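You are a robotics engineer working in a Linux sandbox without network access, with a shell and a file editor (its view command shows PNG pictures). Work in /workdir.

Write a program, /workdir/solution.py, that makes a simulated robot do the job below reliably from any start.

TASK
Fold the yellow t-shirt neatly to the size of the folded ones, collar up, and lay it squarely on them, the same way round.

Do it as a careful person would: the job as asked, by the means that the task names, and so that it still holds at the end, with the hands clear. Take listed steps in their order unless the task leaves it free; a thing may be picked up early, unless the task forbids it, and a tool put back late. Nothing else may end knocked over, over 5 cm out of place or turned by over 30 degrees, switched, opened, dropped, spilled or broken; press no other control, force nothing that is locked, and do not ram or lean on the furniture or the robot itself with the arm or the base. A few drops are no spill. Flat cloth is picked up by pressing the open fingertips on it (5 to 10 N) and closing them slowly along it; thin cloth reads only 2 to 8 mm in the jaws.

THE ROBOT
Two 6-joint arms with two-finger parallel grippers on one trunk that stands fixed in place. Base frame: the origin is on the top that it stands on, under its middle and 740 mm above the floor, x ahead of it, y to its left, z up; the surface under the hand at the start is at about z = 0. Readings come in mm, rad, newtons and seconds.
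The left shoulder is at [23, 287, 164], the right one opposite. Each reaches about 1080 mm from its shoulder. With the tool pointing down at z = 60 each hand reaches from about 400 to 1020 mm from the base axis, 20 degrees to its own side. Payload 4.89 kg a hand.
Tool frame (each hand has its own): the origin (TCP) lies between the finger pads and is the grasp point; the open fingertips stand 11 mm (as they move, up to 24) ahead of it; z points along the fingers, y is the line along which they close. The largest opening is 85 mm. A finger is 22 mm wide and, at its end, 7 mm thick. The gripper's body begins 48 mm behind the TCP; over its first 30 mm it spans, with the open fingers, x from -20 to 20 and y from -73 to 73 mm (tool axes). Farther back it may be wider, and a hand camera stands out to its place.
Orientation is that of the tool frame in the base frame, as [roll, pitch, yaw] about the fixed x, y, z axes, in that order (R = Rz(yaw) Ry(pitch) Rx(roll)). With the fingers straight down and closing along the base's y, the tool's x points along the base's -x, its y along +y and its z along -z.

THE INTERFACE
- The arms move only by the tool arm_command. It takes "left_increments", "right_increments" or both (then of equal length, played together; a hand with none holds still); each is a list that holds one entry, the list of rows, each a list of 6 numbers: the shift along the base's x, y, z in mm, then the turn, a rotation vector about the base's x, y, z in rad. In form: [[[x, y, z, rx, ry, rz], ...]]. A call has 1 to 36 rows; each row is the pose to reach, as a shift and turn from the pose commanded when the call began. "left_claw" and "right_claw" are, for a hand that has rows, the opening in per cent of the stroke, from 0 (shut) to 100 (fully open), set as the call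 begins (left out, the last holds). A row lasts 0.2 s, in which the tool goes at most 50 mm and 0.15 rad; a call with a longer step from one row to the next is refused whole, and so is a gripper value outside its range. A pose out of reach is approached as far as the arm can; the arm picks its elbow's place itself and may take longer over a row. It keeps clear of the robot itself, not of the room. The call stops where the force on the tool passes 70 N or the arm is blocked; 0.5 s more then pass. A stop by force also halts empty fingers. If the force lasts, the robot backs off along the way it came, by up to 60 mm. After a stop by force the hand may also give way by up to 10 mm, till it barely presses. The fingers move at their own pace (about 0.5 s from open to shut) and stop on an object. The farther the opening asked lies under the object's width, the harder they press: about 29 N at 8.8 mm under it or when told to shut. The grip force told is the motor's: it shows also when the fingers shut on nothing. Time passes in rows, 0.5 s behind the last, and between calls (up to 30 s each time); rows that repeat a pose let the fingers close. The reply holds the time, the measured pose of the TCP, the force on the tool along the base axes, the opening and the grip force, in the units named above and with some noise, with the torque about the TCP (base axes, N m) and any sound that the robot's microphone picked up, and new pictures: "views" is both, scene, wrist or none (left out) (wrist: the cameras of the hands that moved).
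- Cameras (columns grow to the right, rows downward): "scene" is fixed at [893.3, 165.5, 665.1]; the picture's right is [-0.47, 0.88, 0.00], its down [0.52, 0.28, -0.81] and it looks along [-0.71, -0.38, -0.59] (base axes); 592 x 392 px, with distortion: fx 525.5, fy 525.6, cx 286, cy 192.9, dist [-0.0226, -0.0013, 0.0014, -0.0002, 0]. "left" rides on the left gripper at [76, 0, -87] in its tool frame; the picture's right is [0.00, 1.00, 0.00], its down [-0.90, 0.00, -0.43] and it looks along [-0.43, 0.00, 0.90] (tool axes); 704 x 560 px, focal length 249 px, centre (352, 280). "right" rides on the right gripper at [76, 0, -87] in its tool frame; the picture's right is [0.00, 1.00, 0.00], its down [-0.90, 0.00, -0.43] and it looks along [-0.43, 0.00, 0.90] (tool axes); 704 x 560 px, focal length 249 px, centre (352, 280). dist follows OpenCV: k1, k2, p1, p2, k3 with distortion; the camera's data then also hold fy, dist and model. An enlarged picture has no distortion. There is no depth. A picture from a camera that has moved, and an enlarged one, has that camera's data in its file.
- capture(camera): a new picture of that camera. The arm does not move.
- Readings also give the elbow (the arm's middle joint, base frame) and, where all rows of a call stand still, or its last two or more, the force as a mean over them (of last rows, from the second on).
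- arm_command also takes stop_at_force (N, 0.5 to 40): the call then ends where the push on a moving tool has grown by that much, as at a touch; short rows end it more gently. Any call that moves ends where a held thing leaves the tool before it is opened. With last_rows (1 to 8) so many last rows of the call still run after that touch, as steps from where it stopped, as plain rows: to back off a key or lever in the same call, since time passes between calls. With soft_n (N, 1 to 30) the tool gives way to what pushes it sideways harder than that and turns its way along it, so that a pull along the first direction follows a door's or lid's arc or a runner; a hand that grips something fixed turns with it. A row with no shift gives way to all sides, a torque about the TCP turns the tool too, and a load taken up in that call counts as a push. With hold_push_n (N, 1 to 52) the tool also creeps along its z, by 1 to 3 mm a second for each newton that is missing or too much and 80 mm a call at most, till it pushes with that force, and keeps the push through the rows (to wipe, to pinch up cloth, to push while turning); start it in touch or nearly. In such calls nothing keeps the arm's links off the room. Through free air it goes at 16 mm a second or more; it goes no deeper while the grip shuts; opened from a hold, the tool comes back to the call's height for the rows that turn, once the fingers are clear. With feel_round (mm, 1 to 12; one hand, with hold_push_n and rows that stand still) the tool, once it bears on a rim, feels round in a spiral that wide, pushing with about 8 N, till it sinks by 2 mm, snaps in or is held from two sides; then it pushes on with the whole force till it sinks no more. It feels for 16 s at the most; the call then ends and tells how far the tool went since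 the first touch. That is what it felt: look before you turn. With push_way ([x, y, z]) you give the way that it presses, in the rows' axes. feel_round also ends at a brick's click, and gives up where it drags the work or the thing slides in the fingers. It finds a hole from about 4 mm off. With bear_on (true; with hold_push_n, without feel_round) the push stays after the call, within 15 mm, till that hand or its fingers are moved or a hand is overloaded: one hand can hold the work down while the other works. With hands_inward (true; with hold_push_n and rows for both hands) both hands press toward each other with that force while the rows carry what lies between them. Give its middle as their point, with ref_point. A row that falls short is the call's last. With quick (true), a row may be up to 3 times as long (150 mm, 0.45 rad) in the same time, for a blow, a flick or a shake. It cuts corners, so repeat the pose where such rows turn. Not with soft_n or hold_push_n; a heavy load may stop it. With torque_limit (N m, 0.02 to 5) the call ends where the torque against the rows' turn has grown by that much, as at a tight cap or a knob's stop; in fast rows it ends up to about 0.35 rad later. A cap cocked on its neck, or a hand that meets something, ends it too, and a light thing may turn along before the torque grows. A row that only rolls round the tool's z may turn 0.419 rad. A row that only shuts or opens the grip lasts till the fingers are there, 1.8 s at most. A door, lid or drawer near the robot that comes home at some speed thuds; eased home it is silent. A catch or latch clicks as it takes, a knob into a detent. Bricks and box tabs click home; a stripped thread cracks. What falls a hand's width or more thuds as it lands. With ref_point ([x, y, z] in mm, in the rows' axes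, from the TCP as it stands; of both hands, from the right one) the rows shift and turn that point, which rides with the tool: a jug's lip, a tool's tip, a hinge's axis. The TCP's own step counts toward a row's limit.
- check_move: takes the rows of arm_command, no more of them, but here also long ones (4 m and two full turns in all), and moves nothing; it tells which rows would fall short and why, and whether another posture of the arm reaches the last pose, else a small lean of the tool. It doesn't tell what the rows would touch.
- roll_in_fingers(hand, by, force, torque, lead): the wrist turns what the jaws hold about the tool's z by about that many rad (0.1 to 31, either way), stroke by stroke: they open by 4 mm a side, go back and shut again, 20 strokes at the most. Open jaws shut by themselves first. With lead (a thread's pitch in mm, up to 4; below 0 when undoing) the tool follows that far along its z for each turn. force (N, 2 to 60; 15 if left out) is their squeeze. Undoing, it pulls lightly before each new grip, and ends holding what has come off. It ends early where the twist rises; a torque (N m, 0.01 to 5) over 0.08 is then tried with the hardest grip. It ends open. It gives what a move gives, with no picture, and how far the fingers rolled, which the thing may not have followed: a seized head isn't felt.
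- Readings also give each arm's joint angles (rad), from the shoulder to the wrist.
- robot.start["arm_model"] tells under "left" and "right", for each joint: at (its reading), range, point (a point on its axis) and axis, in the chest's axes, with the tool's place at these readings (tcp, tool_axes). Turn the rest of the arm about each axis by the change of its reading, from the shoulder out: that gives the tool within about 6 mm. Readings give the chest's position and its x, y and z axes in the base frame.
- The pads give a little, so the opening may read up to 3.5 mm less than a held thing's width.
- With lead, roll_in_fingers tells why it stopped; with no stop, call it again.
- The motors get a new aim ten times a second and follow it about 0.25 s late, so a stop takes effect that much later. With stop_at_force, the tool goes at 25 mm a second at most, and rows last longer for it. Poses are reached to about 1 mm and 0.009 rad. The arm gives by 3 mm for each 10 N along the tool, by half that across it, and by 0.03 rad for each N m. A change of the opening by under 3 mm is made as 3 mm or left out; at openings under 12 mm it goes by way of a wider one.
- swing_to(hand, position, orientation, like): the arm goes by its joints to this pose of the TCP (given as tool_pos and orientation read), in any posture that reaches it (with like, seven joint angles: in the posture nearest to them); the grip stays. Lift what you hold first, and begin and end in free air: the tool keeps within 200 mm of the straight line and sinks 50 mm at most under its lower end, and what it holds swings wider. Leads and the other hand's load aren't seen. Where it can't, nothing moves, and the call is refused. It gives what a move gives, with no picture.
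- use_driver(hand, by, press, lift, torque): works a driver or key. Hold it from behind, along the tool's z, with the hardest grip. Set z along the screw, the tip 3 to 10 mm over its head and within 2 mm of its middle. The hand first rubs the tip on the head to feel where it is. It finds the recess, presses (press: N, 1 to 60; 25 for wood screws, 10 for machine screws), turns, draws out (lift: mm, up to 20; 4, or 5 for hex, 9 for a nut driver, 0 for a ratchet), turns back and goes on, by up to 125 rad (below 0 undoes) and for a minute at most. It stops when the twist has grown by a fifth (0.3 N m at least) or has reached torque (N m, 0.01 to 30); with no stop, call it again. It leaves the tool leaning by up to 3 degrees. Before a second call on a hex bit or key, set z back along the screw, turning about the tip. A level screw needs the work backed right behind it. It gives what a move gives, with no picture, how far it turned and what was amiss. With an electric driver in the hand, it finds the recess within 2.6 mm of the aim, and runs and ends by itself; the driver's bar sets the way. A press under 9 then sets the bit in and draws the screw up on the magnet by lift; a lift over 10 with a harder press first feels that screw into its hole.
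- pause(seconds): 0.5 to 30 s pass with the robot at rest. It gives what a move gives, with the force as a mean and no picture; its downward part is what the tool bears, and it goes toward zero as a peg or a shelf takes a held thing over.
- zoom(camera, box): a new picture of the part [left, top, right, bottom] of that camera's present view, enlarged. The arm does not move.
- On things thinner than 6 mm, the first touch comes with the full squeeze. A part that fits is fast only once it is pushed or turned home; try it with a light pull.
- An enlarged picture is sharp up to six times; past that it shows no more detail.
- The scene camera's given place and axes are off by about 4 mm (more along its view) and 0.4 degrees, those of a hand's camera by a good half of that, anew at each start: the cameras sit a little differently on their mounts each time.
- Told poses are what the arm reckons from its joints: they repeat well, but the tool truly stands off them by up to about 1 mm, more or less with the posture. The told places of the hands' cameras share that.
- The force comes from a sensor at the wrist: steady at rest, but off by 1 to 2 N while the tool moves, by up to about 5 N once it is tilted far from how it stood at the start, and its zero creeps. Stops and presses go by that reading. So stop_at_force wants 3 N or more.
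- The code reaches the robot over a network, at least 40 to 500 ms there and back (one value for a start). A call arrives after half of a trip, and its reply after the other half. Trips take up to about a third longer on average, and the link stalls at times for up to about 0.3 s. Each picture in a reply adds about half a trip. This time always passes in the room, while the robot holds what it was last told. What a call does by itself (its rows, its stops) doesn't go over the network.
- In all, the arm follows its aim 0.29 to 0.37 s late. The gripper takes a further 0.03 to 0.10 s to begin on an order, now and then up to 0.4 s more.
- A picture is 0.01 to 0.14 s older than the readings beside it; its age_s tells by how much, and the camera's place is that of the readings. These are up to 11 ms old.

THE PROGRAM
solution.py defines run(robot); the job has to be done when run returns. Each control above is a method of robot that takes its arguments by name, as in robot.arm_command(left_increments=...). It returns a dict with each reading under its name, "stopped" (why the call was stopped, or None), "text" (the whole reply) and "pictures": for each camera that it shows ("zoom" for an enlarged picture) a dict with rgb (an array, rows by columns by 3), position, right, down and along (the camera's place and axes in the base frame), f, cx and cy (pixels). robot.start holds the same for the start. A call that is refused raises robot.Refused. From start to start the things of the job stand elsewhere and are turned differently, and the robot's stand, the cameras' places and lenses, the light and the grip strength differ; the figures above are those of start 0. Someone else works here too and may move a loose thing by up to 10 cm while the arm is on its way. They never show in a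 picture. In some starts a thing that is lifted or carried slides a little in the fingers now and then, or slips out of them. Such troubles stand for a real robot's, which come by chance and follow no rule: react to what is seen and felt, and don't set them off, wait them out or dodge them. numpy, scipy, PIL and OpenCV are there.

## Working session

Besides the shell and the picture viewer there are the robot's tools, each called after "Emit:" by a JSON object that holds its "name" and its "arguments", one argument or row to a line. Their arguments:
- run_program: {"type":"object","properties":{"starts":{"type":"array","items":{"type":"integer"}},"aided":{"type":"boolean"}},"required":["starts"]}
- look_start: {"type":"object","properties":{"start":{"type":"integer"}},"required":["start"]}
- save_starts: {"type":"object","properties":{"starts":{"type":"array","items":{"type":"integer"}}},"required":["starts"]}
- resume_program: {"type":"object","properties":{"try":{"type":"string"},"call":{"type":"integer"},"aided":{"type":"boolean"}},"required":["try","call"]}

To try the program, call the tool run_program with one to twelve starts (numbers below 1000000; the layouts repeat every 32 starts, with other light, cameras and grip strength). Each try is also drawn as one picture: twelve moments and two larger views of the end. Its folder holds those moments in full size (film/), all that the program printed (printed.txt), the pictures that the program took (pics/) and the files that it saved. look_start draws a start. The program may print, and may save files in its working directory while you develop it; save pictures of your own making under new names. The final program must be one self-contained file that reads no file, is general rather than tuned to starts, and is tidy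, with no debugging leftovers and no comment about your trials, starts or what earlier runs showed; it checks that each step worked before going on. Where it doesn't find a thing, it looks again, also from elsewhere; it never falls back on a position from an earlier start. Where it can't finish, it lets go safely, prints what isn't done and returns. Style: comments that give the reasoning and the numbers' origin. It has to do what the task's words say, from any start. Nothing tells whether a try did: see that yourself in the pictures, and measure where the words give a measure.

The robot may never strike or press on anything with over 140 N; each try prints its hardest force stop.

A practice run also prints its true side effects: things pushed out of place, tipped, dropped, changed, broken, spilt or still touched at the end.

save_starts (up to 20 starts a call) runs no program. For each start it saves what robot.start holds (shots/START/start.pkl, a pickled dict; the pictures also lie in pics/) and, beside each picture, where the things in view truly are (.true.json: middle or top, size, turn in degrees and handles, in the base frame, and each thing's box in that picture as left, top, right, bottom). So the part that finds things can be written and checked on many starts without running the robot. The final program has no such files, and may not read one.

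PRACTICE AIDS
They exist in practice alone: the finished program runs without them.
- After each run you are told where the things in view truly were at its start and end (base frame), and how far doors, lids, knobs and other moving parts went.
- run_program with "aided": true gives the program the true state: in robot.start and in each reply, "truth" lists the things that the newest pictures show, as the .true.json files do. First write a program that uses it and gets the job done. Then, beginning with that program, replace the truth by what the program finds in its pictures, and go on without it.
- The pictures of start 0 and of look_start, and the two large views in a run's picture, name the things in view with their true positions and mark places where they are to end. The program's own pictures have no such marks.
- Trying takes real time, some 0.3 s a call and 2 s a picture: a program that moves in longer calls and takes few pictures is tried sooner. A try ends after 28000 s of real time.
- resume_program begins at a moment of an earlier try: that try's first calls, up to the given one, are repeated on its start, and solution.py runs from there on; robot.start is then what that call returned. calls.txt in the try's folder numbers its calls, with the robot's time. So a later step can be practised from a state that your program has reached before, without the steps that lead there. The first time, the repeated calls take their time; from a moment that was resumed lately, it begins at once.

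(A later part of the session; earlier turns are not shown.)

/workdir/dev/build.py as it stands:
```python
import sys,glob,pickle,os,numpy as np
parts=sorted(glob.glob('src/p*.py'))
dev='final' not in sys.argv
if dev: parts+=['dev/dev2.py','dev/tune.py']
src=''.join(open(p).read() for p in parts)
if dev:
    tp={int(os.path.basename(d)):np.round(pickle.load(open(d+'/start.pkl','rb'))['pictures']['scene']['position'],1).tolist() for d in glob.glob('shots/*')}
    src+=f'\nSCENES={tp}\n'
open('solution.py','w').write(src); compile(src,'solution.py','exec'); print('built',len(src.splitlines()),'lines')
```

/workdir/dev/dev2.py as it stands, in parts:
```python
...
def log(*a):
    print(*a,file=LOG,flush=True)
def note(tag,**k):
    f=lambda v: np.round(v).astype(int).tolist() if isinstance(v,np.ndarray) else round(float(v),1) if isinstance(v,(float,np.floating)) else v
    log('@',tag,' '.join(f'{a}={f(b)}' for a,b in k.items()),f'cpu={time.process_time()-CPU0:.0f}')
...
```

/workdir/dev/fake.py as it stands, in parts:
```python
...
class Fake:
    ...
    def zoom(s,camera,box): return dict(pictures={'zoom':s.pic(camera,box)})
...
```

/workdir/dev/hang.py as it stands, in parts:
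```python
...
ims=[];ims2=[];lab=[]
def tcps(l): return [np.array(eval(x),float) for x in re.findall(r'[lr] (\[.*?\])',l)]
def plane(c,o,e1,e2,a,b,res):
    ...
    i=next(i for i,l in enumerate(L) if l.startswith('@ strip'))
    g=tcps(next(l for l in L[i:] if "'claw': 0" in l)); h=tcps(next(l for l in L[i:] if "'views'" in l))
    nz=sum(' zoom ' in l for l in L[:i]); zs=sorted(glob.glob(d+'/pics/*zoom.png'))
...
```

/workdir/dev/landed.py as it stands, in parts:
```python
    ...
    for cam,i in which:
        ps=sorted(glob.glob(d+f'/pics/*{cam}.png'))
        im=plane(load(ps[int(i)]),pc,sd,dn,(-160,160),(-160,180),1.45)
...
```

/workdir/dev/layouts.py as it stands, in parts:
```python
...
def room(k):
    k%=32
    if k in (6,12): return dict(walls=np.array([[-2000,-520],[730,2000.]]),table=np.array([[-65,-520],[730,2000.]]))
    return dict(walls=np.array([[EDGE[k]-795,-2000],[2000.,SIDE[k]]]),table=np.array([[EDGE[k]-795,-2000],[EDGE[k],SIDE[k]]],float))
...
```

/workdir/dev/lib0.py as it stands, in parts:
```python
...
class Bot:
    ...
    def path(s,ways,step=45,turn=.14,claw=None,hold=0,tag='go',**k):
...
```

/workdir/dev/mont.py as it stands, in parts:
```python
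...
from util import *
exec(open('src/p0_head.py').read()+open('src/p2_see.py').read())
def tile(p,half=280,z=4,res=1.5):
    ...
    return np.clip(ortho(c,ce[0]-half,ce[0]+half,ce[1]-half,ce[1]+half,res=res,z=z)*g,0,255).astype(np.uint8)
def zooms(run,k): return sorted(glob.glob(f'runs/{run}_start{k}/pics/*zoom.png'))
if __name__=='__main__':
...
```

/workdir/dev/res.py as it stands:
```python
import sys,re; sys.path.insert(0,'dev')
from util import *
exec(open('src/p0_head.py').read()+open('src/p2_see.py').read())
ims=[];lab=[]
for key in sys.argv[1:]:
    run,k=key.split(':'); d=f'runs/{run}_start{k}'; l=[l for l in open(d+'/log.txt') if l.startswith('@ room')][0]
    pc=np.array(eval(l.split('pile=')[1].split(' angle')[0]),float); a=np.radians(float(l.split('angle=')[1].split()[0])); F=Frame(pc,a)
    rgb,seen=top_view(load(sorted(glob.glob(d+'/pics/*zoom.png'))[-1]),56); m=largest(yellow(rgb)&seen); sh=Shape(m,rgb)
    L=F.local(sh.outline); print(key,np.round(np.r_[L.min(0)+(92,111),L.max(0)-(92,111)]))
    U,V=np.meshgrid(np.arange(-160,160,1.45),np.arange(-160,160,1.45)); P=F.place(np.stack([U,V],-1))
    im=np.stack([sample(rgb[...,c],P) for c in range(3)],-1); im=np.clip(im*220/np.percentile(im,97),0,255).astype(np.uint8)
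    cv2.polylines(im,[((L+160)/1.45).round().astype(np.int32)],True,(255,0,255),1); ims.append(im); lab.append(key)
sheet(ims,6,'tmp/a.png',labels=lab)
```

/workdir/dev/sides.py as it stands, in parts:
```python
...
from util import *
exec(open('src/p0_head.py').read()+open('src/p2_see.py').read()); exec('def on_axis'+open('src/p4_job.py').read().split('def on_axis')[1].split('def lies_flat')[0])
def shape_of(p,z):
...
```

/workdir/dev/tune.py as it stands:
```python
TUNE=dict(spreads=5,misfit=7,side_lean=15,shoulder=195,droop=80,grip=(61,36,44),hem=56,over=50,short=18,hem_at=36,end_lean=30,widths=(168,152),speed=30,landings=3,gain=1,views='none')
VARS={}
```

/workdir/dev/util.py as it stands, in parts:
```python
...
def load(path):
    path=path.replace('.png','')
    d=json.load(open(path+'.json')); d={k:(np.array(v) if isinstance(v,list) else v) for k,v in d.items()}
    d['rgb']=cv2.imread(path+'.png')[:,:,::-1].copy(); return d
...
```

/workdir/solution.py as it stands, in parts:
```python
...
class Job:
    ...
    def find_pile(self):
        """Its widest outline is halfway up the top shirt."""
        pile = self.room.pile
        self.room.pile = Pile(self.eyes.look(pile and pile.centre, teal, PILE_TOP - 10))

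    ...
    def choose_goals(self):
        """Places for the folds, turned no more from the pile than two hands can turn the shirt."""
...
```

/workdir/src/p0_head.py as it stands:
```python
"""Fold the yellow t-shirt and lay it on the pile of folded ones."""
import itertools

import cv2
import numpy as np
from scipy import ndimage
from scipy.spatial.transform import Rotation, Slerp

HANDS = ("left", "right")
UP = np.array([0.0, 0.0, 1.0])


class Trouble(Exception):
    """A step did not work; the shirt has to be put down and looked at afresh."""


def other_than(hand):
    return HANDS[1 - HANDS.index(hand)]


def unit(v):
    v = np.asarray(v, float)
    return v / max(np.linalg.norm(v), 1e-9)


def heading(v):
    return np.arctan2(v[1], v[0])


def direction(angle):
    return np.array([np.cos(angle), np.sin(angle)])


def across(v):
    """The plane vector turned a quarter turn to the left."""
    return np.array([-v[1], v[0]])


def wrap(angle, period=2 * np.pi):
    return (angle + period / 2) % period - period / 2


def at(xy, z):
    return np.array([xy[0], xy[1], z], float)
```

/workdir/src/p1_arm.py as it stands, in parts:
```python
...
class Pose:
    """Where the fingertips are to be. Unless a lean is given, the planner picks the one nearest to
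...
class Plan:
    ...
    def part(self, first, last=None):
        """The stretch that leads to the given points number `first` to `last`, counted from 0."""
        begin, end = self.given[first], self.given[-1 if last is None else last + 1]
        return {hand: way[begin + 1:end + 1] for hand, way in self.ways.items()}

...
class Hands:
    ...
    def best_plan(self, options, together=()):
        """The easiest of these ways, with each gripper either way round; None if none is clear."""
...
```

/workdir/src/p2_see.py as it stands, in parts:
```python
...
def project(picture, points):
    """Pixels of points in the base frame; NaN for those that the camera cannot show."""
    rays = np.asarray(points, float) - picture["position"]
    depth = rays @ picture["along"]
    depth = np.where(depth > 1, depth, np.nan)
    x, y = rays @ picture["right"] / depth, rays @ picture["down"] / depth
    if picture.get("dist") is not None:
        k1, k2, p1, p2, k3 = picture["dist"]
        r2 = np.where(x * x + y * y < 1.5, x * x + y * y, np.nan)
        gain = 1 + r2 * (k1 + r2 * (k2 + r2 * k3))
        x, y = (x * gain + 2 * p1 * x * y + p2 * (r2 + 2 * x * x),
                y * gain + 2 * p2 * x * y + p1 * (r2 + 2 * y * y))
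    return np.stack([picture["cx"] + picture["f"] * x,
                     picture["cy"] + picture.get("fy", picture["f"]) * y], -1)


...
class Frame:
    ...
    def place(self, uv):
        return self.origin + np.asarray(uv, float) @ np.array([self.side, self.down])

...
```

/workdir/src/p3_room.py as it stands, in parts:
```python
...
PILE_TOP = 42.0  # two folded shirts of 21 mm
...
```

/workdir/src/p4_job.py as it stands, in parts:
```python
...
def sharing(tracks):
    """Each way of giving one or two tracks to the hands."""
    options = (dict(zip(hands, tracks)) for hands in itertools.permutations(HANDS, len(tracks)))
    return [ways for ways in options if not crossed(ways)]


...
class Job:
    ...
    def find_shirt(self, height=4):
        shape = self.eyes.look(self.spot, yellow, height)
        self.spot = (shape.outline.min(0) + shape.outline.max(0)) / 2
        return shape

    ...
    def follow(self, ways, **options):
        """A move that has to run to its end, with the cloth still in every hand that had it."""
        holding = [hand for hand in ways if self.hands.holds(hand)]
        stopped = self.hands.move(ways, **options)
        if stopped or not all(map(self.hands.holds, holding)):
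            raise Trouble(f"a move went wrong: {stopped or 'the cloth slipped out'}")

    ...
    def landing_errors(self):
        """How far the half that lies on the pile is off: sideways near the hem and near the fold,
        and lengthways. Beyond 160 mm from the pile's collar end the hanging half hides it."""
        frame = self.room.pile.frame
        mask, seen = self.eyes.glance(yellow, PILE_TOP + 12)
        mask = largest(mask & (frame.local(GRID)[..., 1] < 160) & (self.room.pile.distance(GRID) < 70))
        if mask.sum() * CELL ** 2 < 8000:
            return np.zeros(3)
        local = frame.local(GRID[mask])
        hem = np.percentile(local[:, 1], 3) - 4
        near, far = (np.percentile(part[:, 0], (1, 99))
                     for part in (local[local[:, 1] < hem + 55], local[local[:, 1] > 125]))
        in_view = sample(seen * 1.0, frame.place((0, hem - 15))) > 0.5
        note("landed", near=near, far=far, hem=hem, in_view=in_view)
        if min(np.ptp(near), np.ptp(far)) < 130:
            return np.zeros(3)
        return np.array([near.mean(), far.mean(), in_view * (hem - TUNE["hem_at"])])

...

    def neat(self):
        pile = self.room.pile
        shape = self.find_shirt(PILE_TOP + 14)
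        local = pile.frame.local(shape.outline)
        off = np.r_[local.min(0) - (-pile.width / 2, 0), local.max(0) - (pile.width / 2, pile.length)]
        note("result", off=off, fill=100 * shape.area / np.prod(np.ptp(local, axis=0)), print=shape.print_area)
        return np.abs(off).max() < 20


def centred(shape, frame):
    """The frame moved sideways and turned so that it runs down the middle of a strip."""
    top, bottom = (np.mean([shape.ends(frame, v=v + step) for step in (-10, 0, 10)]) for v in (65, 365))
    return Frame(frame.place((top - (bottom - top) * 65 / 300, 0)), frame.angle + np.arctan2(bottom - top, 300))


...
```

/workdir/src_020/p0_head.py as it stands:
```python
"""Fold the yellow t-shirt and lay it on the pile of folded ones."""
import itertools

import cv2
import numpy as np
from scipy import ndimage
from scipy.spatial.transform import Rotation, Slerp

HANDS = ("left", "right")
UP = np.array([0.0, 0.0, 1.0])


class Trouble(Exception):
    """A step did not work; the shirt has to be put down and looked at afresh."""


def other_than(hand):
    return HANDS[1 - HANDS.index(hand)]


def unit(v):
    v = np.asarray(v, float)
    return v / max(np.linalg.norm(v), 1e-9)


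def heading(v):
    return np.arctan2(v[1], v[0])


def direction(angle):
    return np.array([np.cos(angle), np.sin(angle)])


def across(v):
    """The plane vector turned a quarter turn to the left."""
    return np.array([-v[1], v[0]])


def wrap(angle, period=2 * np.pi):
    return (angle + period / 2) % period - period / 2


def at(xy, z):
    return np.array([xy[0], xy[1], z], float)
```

```bash
cd /workdir; python3 - <<'E'
s=open('src/p4_job.py').read()
a=s.index('    def neat(self):'); b=s.index('def centred')
s=s[:a]+'''    def push_in(self, side, u, v):
        """Push an edge that hangs over the pile's side back onto it: first beside the pile, where
        the cloth droops, then just above it. A finger is 11 mm from its middle to its edge."""
        pile = self.room.pile
        rim, low, high = pile.width / 2 + 11, PILE_TOP - 12, PILE_TOP + 4
        spots = ((u + 24, 120), (u + 24, low), (rim + 6, low), (rim + 6, high), (rim - TUNE["push"], high), (rim + 8, 120))
        track = [Pose(at(pile.frame.place((side * u, v)), z), pile.frame.angle - np.pi / 2) for u, z in spots]
        plan = self.hands.best_plan(sharing([track]))
        note("push", side=side, u=u, v=v, ok=plan is not None)
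        if plan:
            self.follow(plan.part(0, 0), opening=40)
            self.follow(plan.part(1), step=20)

    def neat(self):
        pile = self.room.pile
        for attempt in range(3):
            shape = self.find_shirt(PILE_TOP + 14)
            local = pile.frame.local(shape.outline)
            off = np.r_[local.min(0) - (-pile.width / 2, 0), local.max(0) - (pile.width / 2, pile.length)]
            note("result", off=off, fill=100 * shape.area / np.prod(np.ptp(local, axis=0)), print=shape.print_area)
            side = 1 if off[2] > -off[0] else -1
            out = side * local[:, 0]
            if attempt == 2 or out.max() < pile.width / 2 + 7:
                break
            bulge = local[out > out.max() - 5, 1]
            self.push_in(side, out.max(), np.clip(np.median(bulge), 45, pile.length - 35))
        return np.abs(off).max() < 20


'''+s[b:]
open('src/p4_job.py','w').write(s)
open('dev/tune.py','w').write('''TUNE=dict(spreads=4,misfit=7,side_lean=15,shoulder=195,droop=80,grip=(61,36,44),hem=56,over=50,short=18,hem_at=36,end_lean=30,widths=(168,152),speed=30,landings=3,gain=1,views='both',push=6)
VARS={7:dict(widths=(172,136)),26:dict(widths=(172,136),grip=(60,40,52)),9:dict(widths=(176,130),grip=(62,40,52)),29:dict(widths=(166,166),grip=(58,40,52)),
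19:dict(grip=(58,42,56),droop=0),31:dict(widths=(172,150),grip=(56,44,56)),18:dict(widths=(166,140),droop=0)}
''')
E
python3 dev/build.py; export OMP_NUM_THREADS=1; (python3 dev/fake.py 0 9 26 18 & python3 dev/fake.py 19 31 29; wait) | cut -c1-150
```

```text
built 1401 lines
0 AB 15s sim 135 ['222', '210'] cost 0.4 0.7 0.5 0.5 0.9 ['@ result off=[-1, 11, 1, 2] fill=99.4 print=0.0 cpu=14']
19 AB 15s sim 128 ['222', '224'] cost 0.4 0.4 0.3 0.5 0.5 ['@ result off=[0, 11, 0, 1] fill=99.8 print=0.0 cpu=15']
9 AB 20s sim 137 ['222', '210'] cost 0.4 0.7 0.5 0.5 1.5 ['@ result off=[-1, 11, 1, 2] fill=99.6 print=0.0 cpu=19']
31 AB 20s sim 138 ['222', '225'] cost 0.4 0.9 0.6 0.5 0.8 ['@ result off=[-1, 10, 1, 2] fill=99.7 print=0.0 cpu=20']
26 AB 10s sim 65 ['222', '135'] cost 0.4 1.9 X X ['@ trouble why=a side cannot be folded in cpu=10']
29 AB 17s sim 135 ['222', '210'] cost 0.6 0.7 0.5 0.5 1.3 ['@ result off=[-1, 11, 1, 2] fill=99.6 print=0.0 cpu=17']
18 AB 15s sim 135 ['222', '240'] cost 0.4 0.1 0.2 0.6 0.9 ['@ result off=[-1, 11, 1, 2] fill=99.5 print=0.0 cpu=15']
```

```bash
cd /workdir; grep '^@' tmp/f26/log.txt | cut -c1-200; cat > dev/goals.py <<'E'
import sys,os; sys.path.insert(0,'/workdir/dev')
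import numpy as np, fake
src=open('/workdir/solution.py').read(); os.chdir('/workdir/tmp')
for k in [a for a in sys.argv[1:] if '=' not in a]:
    g={}; exec(compile(src,'solution.py','exec'),g)
    for a in sys.argv[1:]:
        if '=' in a: g['TUNE'].update(eval('dict('+a+')'))
    j=g['Job'](fake.Fake(int(k),g)); j.find_pile(); j.choose_goals(); by={}
    for c,f in j.goals: by.setdefault(round(np.degrees(f.angle)),[]).append((round(f.place((0,207))[1]),round(c,2)))
    print(k); [print('  ',a,sorted(v)) for a,v in sorted(by.items())]
E
python3 dev/goals.py 26 'widths=(172,136)' 'grip=(60,40,52)'; python3 dev/goals.py 26 14 20
```

```text
@ room table=[[-220, -900], [558, 524]] pile=[282, 238] angle=337.0 size=[184, 222] cpu=2
@ goals n=21 best=[[35, 135, 324, -294], [37, 135, 324, -269], [43, 210, 345, -155]] cpu=3
@ spread score=225.2 area=34408.0 misfit=237.5 print=0.0 at=[722, 33] angle=28.0 cpu=5
@ tips tips=[[308, -184], [414, -108], [408, 12], [338, 62], [262, 76]] high=[39, 11, 39, 40, 40] pair=(1, 4) cpu=5
@ ends cost=0.0 twists=[0, 0] cpu=5
@ lay cost=0.4 angle=90.0 at=[347, -263] cpu=6
@ spread score=689.7 area=117744.0 misfit=0.6 print=0.0 at=[474, -19] angle=222.8 cpu=7
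@ lay cost=1.9 angle=135.0 at=[470, -390] cpu=9
@ spread score=768.1 area=140412.0 misfit=0.6 print=0.0 at=[453, -373] angle=135.7 cpu=9
@ side side=1 spots=[[226, 135], [141, 405]] cpu=9
@ noplan  cpu=9
@ noplan  cpu=10
@ trouble why=a side cannot be folded in cpu=10
26
   90 [(-141, np.float64(1.11))]
   135 [(-294, np.float64(0.35)), (-269, np.float64(0.37)), (-244, np.float64(0.63)), (-219, np.float64(1.03))]
   150 [(-120, np.float64(1.15))]
   165 [(-73, np.float64(0.98)), (202, np.float64(1.13))]
   195 [(-202, np.float64(1.13)), (-177, np.float64(0.7))]
   210 [(-205, np.float64(0.81)), (-180, np.float64(0.46)), (-155, np.float64(0.43))]
   225 [(-206, np.float64(0.94)), (-181, np.float64(0.7)), (-156, np.float64(0.56)), (-131, np.float64(0.56))]
   240 [(-183, np.float64(0.83)), (-158, np.float64(0.69)), (-133, np.float64(0.73))]
   255 [(-109, np.float64(1.21))]
26
   90 [(-141, np.float64(1.11))]
   135 [(-294, np.float64(0.93)), (-269, np.float64(0.37)), (-244, np.float64(0.63)), (-219, np.float64(1.03))]
   150 [(-120, np.float64(1.15))]
   165 [(-73, np.float64(0.98)), (202, np.float64(1.13))]
   195 [(-202, np.float64(1.13)), (-177, np.float64(0.7))]
   210 [(-205, np.float64(0.81)), (-180, np.float64(0.43)), (-155, np.float64(0.36))]
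   225 [(-206, np.float64(0.94)), (-181, np.float64(0.7)), (-156, np.float64(0.56)), (-131, np.float64(0.56))]
   240 [(-183, np.float64(0.83)), (-158, np.float64(0.76)), (-133, np.float64(0.73))]
   255 [(-109, np.float64(1.21))]
14
   135 [(81, np.float64(0.53)), (106, np.float64(0.6))]
   150 [(-220, np.float64(0.56)), (-195, np.float64(0.49)), (-170, np.float64(0.92))]
   225 [(-131, np.float64(0.86)), (-106, np.float64(0.56)), (-81, np.float64(0.49))]
20
   135 [(81, np.float64(0.49)), (106, np.float64(0.56)), (131, np.float64(0.87))]
   150 [(-220, np.float64(0.55)), (-195, np.float64(0.49)), (-170, np.float64(0.94))]
   210 [(170, np.float64(0.93)), (195, np.float64(0.49)), (220, np.float64(0.42))]
   225 [(-131, np.float64(0.86)), (-106, np.float64(0.56)), (-81, np.float64(0.48))]
```

```bash
cd /workdir; cat > dev/tune.py <<'E'
TUNE=dict(spreads=4,misfit=7,side_lean=15,shoulder=195,droop=80,grip=(61,36,44),hem=56,over=50,short=18,hem_at=36,end_lean=30,widths=(168,152),speed=30,landings=3,gain=1,views='both',push=6)
VARS={7:dict(widths=(172,136)),22:dict(widths=(172,136),grip=(60,40,52)),9:dict(widths=(176,130),grip=(62,40,52)),29:dict(widths=(166,166),grip=(58,40,52)),
19:dict(grip=(58,42,56),droop=0),31:dict(widths=(172,150),grip=(56,44,56)),18:dict(widths=(166,140),droop=0)}
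E
python3 dev/build.py; export OMP_NUM_THREADS=1; (python3 dev/fake.py 7 & python3 dev/fake.py 22; wait) | cut -c1-150
```

```text
built 1401 lines
7 AB 12s sim 66 ['222', '135'] cost 0.4 1.9 X X ['@ trouble why=a side cannot be folded in cpu=12']
22 AB 15s sim 131 ['222', '240'] cost 0.4 0.1 0.2 0.6 1.3 ['@ result off=[-1, 11, 1, 1] fill=99.8 print=0.0 cpu=15']
```

Emit:
{"name": "run_program", "arguments": {
  "starts": [0,1,6,7,9,13,18,19,22,24,29,31]
}}

```text
start 0: the program ran to its end; ended at 232 s after 83 calls; force stops 0; side effects: none; picture: runs/021_start0/film.png
truly, at the start (base frame, mm): yellow t-shirt middle [361.0, -59.0, 26.0], its own corners (two of the hem, then the upper outer ends) [[344.0, -52.0, 1.0], [374.0, -111.0, 1.0], [393.0, -149.0, 5.0], [300.0, 18.0, 1.0]], the middle of its top edge [353.0, -174.0, 1.0], 24% lying open; folded teal t-shirt middle [279.0, 293.0, 31.0], turned 122.0 degrees; folded blue t-shirt middle [274.0, 288.0, 10.0], turned 120.0 degrees
truly, at the end (base frame, mm): yellow t-shirt middle [294.0, 301.0, 54.0], its own corners (two of the hem, then the upper outer ends) [[269.0, 148.0, 36.0], [189.0, 277.0, 48.0], [337.0, 296.0, 46.0], [287.0, 345.0, 59.0]], the middle of its top edge [225.0, 279.0, 67.0], 28% lying open
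not done: a move went wrong: an arm fell short

start 1: the program ran to its end; ended at 186 s after 65 calls; force stops 0; side effects: none; picture: runs/021_start1/film.png
truly, at the start (base frame, mm): yellow t-shirt middle [243.0, 7.0, 26.0], its own corners (two of the hem, then the upper outer ends) [[224.0, 6.0, 1.0], [279.0, -32.0, 1.0], [314.0, -55.0, 5.0], [152.0, 46.0, 1.0]], the middle of its top edge [292.0, -97.0, 1.0], 24% lying open; folded teal t-shirt middle [338.0, 373.0, 31.0], turned 104.0 degrees; folded blue t-shirt middle [328.0, 360.0, 10.0], turned 101.0 degrees
truly, at the end (base frame, mm): yellow t-shirt middle [353.0, 374.0, 60.0], its own corners (two of the hem, then the upper outer ends) [[264.0, 335.0, 47.0], [237.0, 381.0, 51.0], [351.0, 368.0, 58.0], [298.0, 391.0, 64.0]], the middle of its top edge [339.0, 316.0, 89.0], 23% lying open

start 6: the program ran to its end; ended at 199 s after 83 calls; force stops 0; side effects: none; picture: runs/021_start6/film.png
truly, at the start (base frame, mm): yellow t-shirt middle [217.0, 48.0, 26.0], its own corners (two of the hem, then the upper outer ends) [[232.0, 36.0, 1.0], [219.0, 102.0, 1.0], [211.0, 143.0, 5.0], [255.0, -43.0, 1.0]], the middle of its top edge [256.0, 157.0, 1.0], 24% lying open; folded teal t-shirt middle [256.0, -247.0, 31.0], turned -121.0 degrees; folded blue t-shirt middle [264.0, -244.0, 10.0], turned -123.0 degrees
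truly, at the end (base frame, mm): yellow t-shirt middle [253.0, -229.0, 57.0], its own corners (two of the hem, then the upper outer ends) [[344.0, -243.0, 45.0], [261.0, -345.0, 43.0], [212.0, -269.0, 47.0], [249.0, -267.0, 57.0]], the middle of its top edge [310.0, -281.0, 73.0], 27% lying open

start 7: the program ran to its end; ended at 156 s after 51 calls; force stops 0; side effects: none; picture: runs/021_start7/film.png
truly, at the start (base frame, mm): yellow t-shirt middle [360.0, -27.0, 26.0], its own corners (two of the hem, then the upper outer ends) [[342.0, -25.0, 1.0], [388.0, -73.0, 1.0], [417.0, -103.0, 5.0], [279.0, 30.0, 1.0]], the middle of its top edge [386.0, -139.0, 1.0], 24% lying open; folded teal t-shirt middle [412.0, 228.0, 31.0], turned 98.0 degrees; folded blue t-shirt middle [400.0, 218.0, 10.0], turned 96.0 degrees
truly, at the end (base frame, mm): yellow t-shirt middle [363.0, -295.0, 7.0], its own corners (two of the hem, then the upper outer ends) [[151.0, -316.0, 3.0], [332.0, -69.0, 10.0], [564.0, -150.0, 13.0], [243.0, -478.0, 18.0]], the middle of its top edge [438.0, -377.0, 2.0], 63% lying open; folded teal t-shirt middle [412.0, 228.0, 31.0], turned 98.0 degrees; folded blue t-shirt middle [400.0, 218.0, 10.0], turned 96.0 degrees
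not done: the shirt does not come to lie flat

start 9: the program ran to its end; ended at 139 s after 51 calls; force stops 0; side effects: none; picture: runs/021_start9/film.png
truly, at the start (base frame, mm): yellow t-shirt middle [309.0, -103.0, 26.0], its own corners (two of the hem, then the upper outer ends) [[291.0, -100.0, 1.0], [334.0, -151.0, 1.0], [361.0, -183.0, 5.0], [232.0, -42.0, 1.0]], the middle of its top edge [329.0, -217.0, 1.0], 24% lying open
truly, at the end (base frame, mm): yellow t-shirt middle [351.0, -110.0, 6.0], its own corners (two of the hem, then the upper outer ends) [[251.0, -337.0, 4.0], [101.0, -66.0, 2.0], [312.0, 132.0, 7.0], [529.0, -267.0, 9.0]], the middle of its top edge [489.0, -34.0, 2.0], 81% lying open; folded teal t-shirt middle [276.0, 277.0, 31.0], turned 115.0 degrees; folded blue t-shirt middle [269.0, 272.0, 10.0], turned 112.0 degrees
not done: the shirt does not come to lie flat

start 13: the program ran to its end; ended at 237 s after 83 calls; force stops 0; side effects: none; picture: runs/021_start13/film.png
truly, at the start (base frame, mm): yellow t-shirt middle [302.0, -30.0, 26.0], its own corners (two of the hem, then the upper outer ends) [[283.0, -30.0, 1.0], [334.0, -73.0, 1.0], [366.0, -100.0, 5.0], [215.0, 18.0, 1.0]], the middle of its top edge [340.0, -139.0, 1.0], 24% lying open; folded teal t-shirt middle [372.0, 292.0, 31.0], turned 96.0 degrees; folded blue t-shirt middle [360.0, 284.0, 10.0], turned 93.0 degrees
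truly, at the end (base frame, mm): yellow t-shirt middle [380.0, 292.0, 56.0], its own corners (two of the hem, then the upper outer ends) [[293.0, 252.0, 46.0], [288.0, 305.0, 48.0], [375.0, 244.0, 51.0], [345.0, 335.0, 58.0]], the middle of its top edge [269.0, 289.0, 43.0], 26% lying open

start 18: the program ran to its end; ended at 203 s after 73 calls; force stops 0; side effects: none; picture: runs/021_start18/film.png
truly, at the start (base frame, mm): yellow t-shirt middle [296.0, 27.0, 26.0], its own corners (two of the hem, then the upper outer ends) [[277.0, 25.0, 1.0], [332.0, -13.0, 1.0], [366.0, -37.0, 5.0], [205.0, 67.0, 1.0]], the middle of its top edge [343.0, -78.0, 1.0], 24% lying open; folded teal t-shirt middle [321.0, 408.0, 31.0], turned 108.0 degrees
truly, at the end (base frame, mm): yellow t-shirt middle [330.0, 420.0, 55.0], its own corners (two of the hem, then the upper outer ends) [[262.0, 359.0, 49.0], [230.0, 446.0, 46.0], [341.0, 376.0, 52.0], [284.0, 458.0, 57.0]], the middle of its top edge [216.0, 377.0, 48.0], 29% lying open

start 19: the program ran to its end; ended at 209 s after 83 calls; force stops 0; side effects: none; picture: runs/021_start19/film.png
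truly, at the start (base frame, mm): yellow t-shirt middle [310.0, -84.0, 26.0], its own corners (two of the hem, then the upper outer ends) [[293.0, -74.0, 1.0], [317.0, -137.0, 1.0], [332.0, -176.0, 5.0], [258.0, 0.0, 1.0]], the middle of its top edge [289.0, -197.0, 1.0], 24% lying open; folded teal t-shirt middle [371.0, 338.0, 31.0], turned 80.0 degrees; folded blue t-shirt middle [361.0, 340.0, 10.0], turned 77.0 degrees
truly, at the end (base frame, mm): yellow t-shirt middle [374.0, 334.0, 56.0], its own corners (two of the hem, then the upper outer ends) [[281.0, 327.0, 51.0], [303.0, 447.0, 53.0], [367.0, 327.0, 46.0], [343.0, 394.0, 60.0]], the middle of its top edge [314.0, 354.0, 74.0], 26% lying open

start 22: the program ran to its end; ended at 217 s after 93 calls; force stops 0; side effects: none; picture: runs/021_start22/film.png
truly, at the start (base frame, mm): yellow t-shirt middle [299.0, 90.0, 26.0], its own corners (two of the hem, then the upper outer ends) [[281.0, 95.0, 1.0], [321.0, 41.0, 1.0], [346.0, 8.0, 5.0], [226.0, 157.0, 1.0]], the middle of its top edge [311.0, -24.0, 1.0], 24% lying open; folded teal t-shirt middle [313.0, 344.0, 31.0], turned 94.0 degrees; folded blue t-shirt middle [301.0, 338.0, 10.0], turned 91.0 degrees
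truly, at the end (base frame, mm): yellow t-shirt middle [316.0, 345.0, 56.0], its own corners (two of the hem, then the upper outer ends) [[234.0, 322.0, 53.0], [231.0, 355.0, 53.0], [269.0, 329.0, 58.0], [292.0, 390.0, 66.0]], the middle of its top edge [210.0, 340.0, 43.0], 27% lying open

start 24: the program ran to its end; ended at 173 s after 51 calls; force stops 0; side effects: none; picture: runs/021_start24/film.png
truly, at the start (base frame, mm): yellow t-shirt middle [211.0, -81.0, 26.0], its own corners (two of the hem, then the upper outer ends) [[192.0, -77.0, 1.0], [234.0, -129.0, 1.0], [260.0, -162.0, 5.0], [135.0, -17.0, 1.0]], the middle of its top edge [226.0, -195.0, 1.0], 24% lying open; folded teal t-shirt middle [365.0, 287.0, 31.0], turned 92.0 degrees; folded blue t-shirt middle [355.0, 282.0, 10.0], turned 89.0 degrees
truly, at the end (base frame, mm): yellow t-shirt middle [299.0, -82.0, 6.0], its own corners (two of the hem, then the upper outer ends) [[262.0, -321.0, 2.0], [46.0, -135.0, 7.0], [194.0, 156.0, 3.0], [483.0, -180.0, 1.0]], the middle of its top edge [411.0, 40.0, 2.0], 83% lying open; folded teal t-shirt middle [365.0, 287.0, 31.0], turned 92.0 degrees; folded blue t-shirt middle [355.0, 282.0, 10.0], turned 89.0 degrees
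not done: the shirt does not come to lie flat

start 29: the program ran to its end; ended at 213 s after 83 calls; force stops 0; side effects: none; picture: runs/021_start29/film.png
truly, at the start (base frame, mm): yellow t-shirt middle [301.0, 23.0, 26.0], its own corners (two of the hem, then the upper outer ends) [[282.0, 27.0, 1.0], [324.0, -25.0, 1.0], [350.0, -58.0, 5.0], [225.0, 87.0, 1.0]], the middle of its top edge [317.0, -91.0, 1.0], 24% lying open; folded teal t-shirt middle [306.0, 251.0, 31.0], turned 101.0 degrees; folded blue t-shirt middle [295.0, 239.0, 10.0], turned 99.0 degrees
truly, at the end (base frame, mm): yellow t-shirt middle [323.0, 252.0, 56.0], its own corners (two of the hem, then the upper outer ends) [[248.0, 183.0, 54.0], [224.0, 289.0, 50.0], [329.0, 221.0, 57.0], [279.0, 294.0, 56.0]], the middle of its top edge [269.0, 243.0, 78.0], 25% lying open

start 31: the program ran to its end; ended at 196 s after 83 calls; force stops 0; side effects: none; picture: runs/021_start31/film.png
truly, at the start (base frame, mm): yellow t-shirt middle [240.0, 70.0, 26.0], its own corners (two of the hem, then the upper outer ends) [[223.0, 78.0, 1.0], [255.0, 19.0, 1.0], [275.0, -18.0, 5.0], [177.0, 146.0, 1.0]], the middle of its top edge [236.0, -45.0, 1.0], 24% lying open; folded teal t-shirt middle [289.0, 305.0, 31.0], turned 117.0 degrees
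truly, at the end (base frame, mm): yellow t-shirt middle [296.0, 304.0, 57.0], its own corners (two of the hem, then the upper outer ends) [[231.0, 243.0, 52.0], [200.0, 308.0, 46.0], [276.0, 273.0, 49.0], [245.0, 338.0, 57.0]], the middle of its top edge [234.0, 275.0, 78.0], 24% lying open
```

```bash
cd /workdir; for k in 0 1 6 7 9 13 18 19 22 24 29 31; do echo "== $k"; grep -E '^@ (spread|strip|landed|result|push|trouble|noroom)' runs/021_start$k/log.txt | tail -n +2 | sed -E 's/ cpu=[0-9]+//; s/ at=.*//; s/in_view=//' | cut -c3-110; done; python3 dev/res.py 021:0 021:1 021:6 021:13 021:18 021:19 021:22 021:29 021:31
```

```text
== 0
spread score=521.5 area=113116.0 misfit=1.1 print=0.0
spread score=429.9 area=133588.0 misfit=1.8 print=0.0
strip length=425.1 widths=[[-78, 78], [-82, 83], [-83, 83], [-78, 78]]
landed near=[-84, 113] far=[-89, 105] hem=28.7 True
landed near=[-105, 101] far=[-111, 93] hem=39.1 True
landed near=[-111, 99] far=[-112, 95] hem=36.7 True
trouble why=a move went wrong: an arm fell short
== 1
spread score=428.5 area=112420.0 misfit=1.9 print=0.0
spread score=547.0 area=137876.0 misfit=1.0 print=0.0
strip length=426.7 widths=[[-80, 81], [-78, 77], [-77, 75], [-75, 75]]
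landed near=[-74, 83] far=[-83, 77] hem=42.2 True
result off=[-6, 17, -5, -1] fill=74.0 print=844.0
== 6
spread score=480.9 area=112948.0 misfit=1.1 print=0.0
spread score=406.2 area=140540.0 misfit=2.2 print=0.0
strip length=426.9 widths=[[-76, 76], [-79, 77], [-81, 81], [-82, 80]]
landed near=[-73, 160] far=[-78, 159] hem=33.0 True
landed near=[-113, 161] far=[-120, 159] hem=31.2 True
landed near=[-114, 160] far=[-119, 159] hem=33.0 True
result off=[-23, 9, 1, 8] fill=79.9 print=2140.0
push side=-1 u=115.4 v=90.1 ok=True
result off=[-22, 9, 0, 8] fill=80.3 print=2220.0
push side=-1 u=113.7 v=85.0 ok=True
result off=[-23, 8, 0, 8] fill=79.8 print=2200.0
== 7
spread score=548.0 area=112272.0 misfit=0.9 print=0.0
spread score=314.6 area=111372.0 misfit=0.9 print=0.0
spread score=470.6 area=111056.0 misfit=0.7 print=0.0
trouble why=the shirt does not come to lie flat
== 9
spread score=483.7 area=113320.0 misfit=1.2 print=0.0
spread score=349.6 area=121120.0 misfit=1.7 print=0.0
spread score=480.0 area=124632.0 misfit=1.1 print=0.0
trouble why=the shirt does not come to lie flat
== 13
spread score=521.0 area=116040.0 misfit=1.0 print=0.0
spread score=418.7 area=142396.0 misfit=1.3 print=0.0
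strip length=431.9 widths=[[-81, 81], [-83, 80], [-81, 80], [-79, 80]]
landed near=[-73, 98] far=[-83, 89] hem=38.1 True
landed near=[-87, 84] far=[-93, 74] hem=33.2 True
landed near=[-89, 83] far=[-89, 89] hem=35.6 True
result off=[-1, -4, 9, -3] fill=77.1 print=832.0
push side=1 u=102.5 v=189.0 ok=True
result off=[-1, -4, 11, -3] fill=76.4 print=828.0
push side=1 u=104.1 v=190.0 ok=True
result off=[-1, -4, 11, -3] fill=76.4 print=836.0
== 18
spread score=480.1 area=113456.0 misfit=1.0 print=0.0
spread score=491.7 area=142956.0 misfit=1.1 print=0.0
strip length=434.7 widths=[[-83, 83], [-82, 85], [-81, 84], [-76, 76]]
landed near=[-91, 103] far=[-95, 94] hem=46.6 True
result off=[1, -11, 19, 1] fill=77.2 print=796.0
push side=1 u=111.5 v=190.6 ok=True
result off=[1, -11, 18, 2] fill=77.3 print=764.0
push side=1 u=110.9 v=190.6 ok=True
result off=[2, -11, 19, 2] fill=77.9 print=784.0
== 19
spread score=432.1 area=109896.0 misfit=1.1 print=0.0
spread score=413.6 area=139928.0 misfit=1.7 print=0.0
strip length=427.3 widths=[[-80, 80], [-83, 82], [-81, 87], [-77, 78]]
landed near=[-70, 132] far=[-79, 133] hem=49.2 True
landed near=[-101, 123] far=[-110, 95] hem=33.5 True
landed near=[-97, 118] far=[-103, 97] hem=28.0 True
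result off=[-8, 16, 13, -15] fill=82.7 print=604.0
push side=1 u=106.0 v=79.3 ok=True
result off=[-8, 16, 11, -14] fill=82.8 print=592.0
push side=1 u=104.0 v=72.5 ok=True
result off=[-8, 16, 11, -14] fill=82.9 print=588.0
== 22
spread score=476.9 area=110124.0 misfit=1.7 print=0.0
spread score=432.2 area=138996.0 misfit=1.5 print=0.0
strip length=425.5 widths=[[-95, 96], [-97, 93], [-88, 93], [-77, 78]]
landed near=[-68, 93] far=[-78, 93] hem=40.2 True
landed near=[-82, 81] far=[-97, 81] hem=30.5 True
landed near=[-87, 77] far=[-93, 82] hem=27.9 True
result off=[1, -5, 3, -9] fill=84.1 print=800.0
== 24
spread score=393.5 area=103224.0 misfit=3.9 print=0.0
spread score=364.9 area=124324.0 misfit=3.1 print=0.0
spread score=325.1 area=122348.0 misfit=4.8 print=0.0
trouble why=the shirt does not come to lie flat
== 29
spread score=479.2 area=113680.0 misfit=0.9 print=0.0
spread score=457.9 area=135996.0 misfit=1.7 print=0.0
strip length=423.1 widths=[[-81, 81], [-83, 83], [-83, 83], [-81, 79]]
landed near=[-67, 109] far=[-81, 108] hem=27.2 True
landed near=[-101, 100] far=[-107, 93] hem=41.2 True
landed near=[-104, 96] far=[-107, 90] hem=38.8 True
result off=[-9, 10, 3, -6] fill=87.2 print=2492.0
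push side=-1 u=102.3 v=116.5 ok=True
result off=[-10, 10, 3, -7] fill=80.5 print=612.0
push side=-1 u=103.7 v=108.3 ok=True
result off=[-10, 10, 3, -7] fill=80.6 print=612.0
== 31
spread score=463.1 area=113532.0 misfit=1.3 print=0.0
spread score=409.4 area=137420.0 misfit=1.8 print=0.0
strip length=429.9 widths=[[-82, 80], [-82, 82], [-81, 84], [-84, 85]]
landed near=[-61, 121] far=[-70, 115] hem=38.8 True
landed near=[-90, 99] far=[-102, 77] hem=31.8 True
landed near=[-93, 91] far=[-100, 75] hem=33.3 True
result off=[-9, 4, -5, -3] fill=75.3 print=524.0
push side=-1 u=100.7 v=152.8 ok=True
result off=[-9, 4, -5, -3] fill=75.2 print=528.0
push side=-1 u=100.7 v=145.2 ok=True
result off=[-8, 4, -5, -3] fill=75.9 print=532.0
021:0 [-22.   6.   7.  -1.]
021:1 [-7. 14. -4.  2.]
021:6 [-23.   7.   0.   9.]
021:13 [-2. -6. 11. -3.]
021:18 [  2. -13.  21.   4.]
021:19 [ -8.  15.  11. -13.]
021:22 [-1. -7.  6. -6.]
021:29 [-18.  12.   2.   8.]
021:31 [-8.  3. -5. -3.]
```

View /workdir/tmp/a.png

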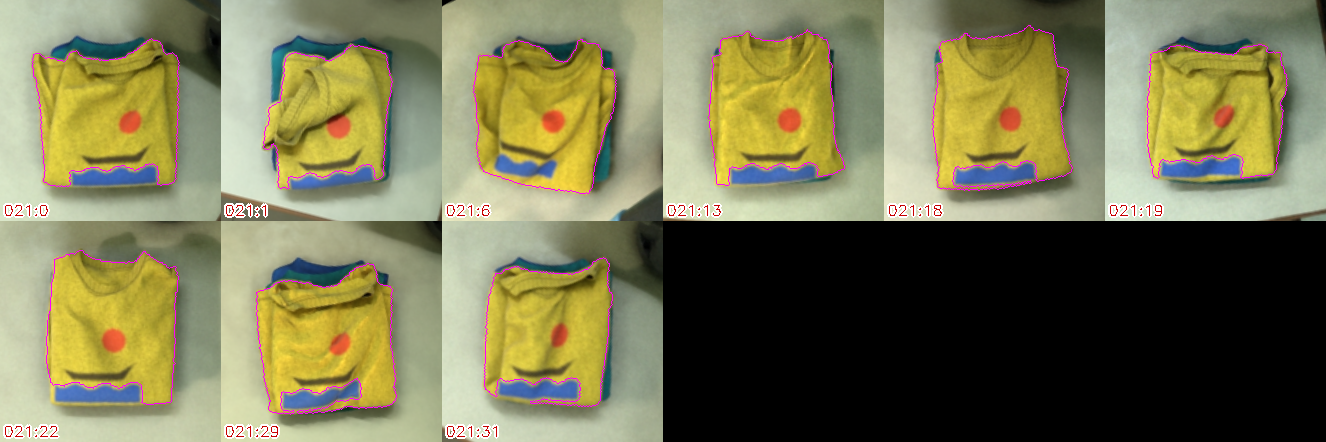

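```bash
cd /workdir; cat > dev/land2.py <<'E'
# strip on the table (top row) and first landing seen by both wrist cameras
import sys,re; sys.path.insert(0,'dev')
from util import *
exec(open('src/p0_head.py').read()+open('src/p2_see.py').read())
def plane(c,o,e1,e2,a,b,res):
    U,V=np.meshgrid(np.arange(a[0],a[1],res),np.arange(b[0],b[1],res))
    px=np.nan_to_num(project(c,o+U[...,None]*e1+V[...,None]*e2),nan=-9).astype(np.float32)
    im=cv2.remap(c['rgb'],px[...,0],px[...,1],cv2.INTER_LINEAR); return np.clip(im*(220/max(np.percentile(c['rgb'],97),1)),0,255).astype(np.uint8)
def tcps(l): return [np.array(eval(x),float) for x in re.findall(r'[lr] (\[.*?\])',l)]
cols=[]; res=1.6; n=int(os.environ.get('N',0))
for key in sys.argv[1:]:
    run,k=key.split(':'); d=f'runs/{run}_start{k}'; L=open(d+'/log.txt').read().splitlines(); l=[l for l in L if l.startswith('@ room')][0]
    pc=np.r_[eval(l.split('pile=')[1].split(' angle')[0]),52.]; a=np.radians(float(l.split('angle=')[1].split()[0]))
    dn=np.r_[direction(a),0]; sd=np.r_[across(direction(a)),0]
    i=next(i for i,l in enumerate(L) if l.startswith('@ strip')); g=tcps(next(l for l in L[i:] if "'claw': 0" in l))
    nz=sum(' zoom ' in l for l in L[:i]); zs=sorted(glob.glob(d+'/pics/*zoom.png'))
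    o=(g[0]+g[1])/2; o[2]=8; e=g[0]-g[1]; e[2]=0; sp=np.linalg.norm(e); e/=sp; nn=np.cross([0,0,1],e)
    if (o+200*nn-load(zs[nz-2])['position'])[:2]@(o+200*nn-load(zs[nz-2])['position'])[:2]>200**2: nn=-nn
    im=plane(load(zs[nz-2]),o,e,nn,(-130,130),(-50,410),res)
    for s in (1,-1): cv2.circle(im,(int((130+s*sp/2)/res),int(50/res)),3,(255,0,0),-1)
    cv2.putText(im,key,(3,12),0,.45,(255,255,255),1); col=[im]
    sgn=np.sign(sd[1]) 
    for cam in ('left','right'):
        ps=[p for p in sorted(glob.glob(d+f'/pics/*{cam}.png')) if 150<load(p)['position'][2]<450 and '/000_' not in p]
        im=plane(load(ps[min(n,len(ps)-1)]),pc,sgn*sd,dn,(-130,130),(-130,130),res)
        cv2.rectangle(im,(int(38/res),int(19/res)),(int(222/res),int(241/res)),(255,0,0),1); col.append(im)
    cols.append(np.vstack(col))
cv2.imwrite('tmp/a.png',np.hstack(cols)[...,::-1])
E
python3 dev/mont.py 021 7,9,24 4,5,6,7 w=230 half=300 cols=6; cp tmp/a.png tmp/b.png; python3 dev/land2.py 021:22 021:1 021:13 021:31 021:18 021:29 021:0 021:19 021:6
```

```text
(no output)
```

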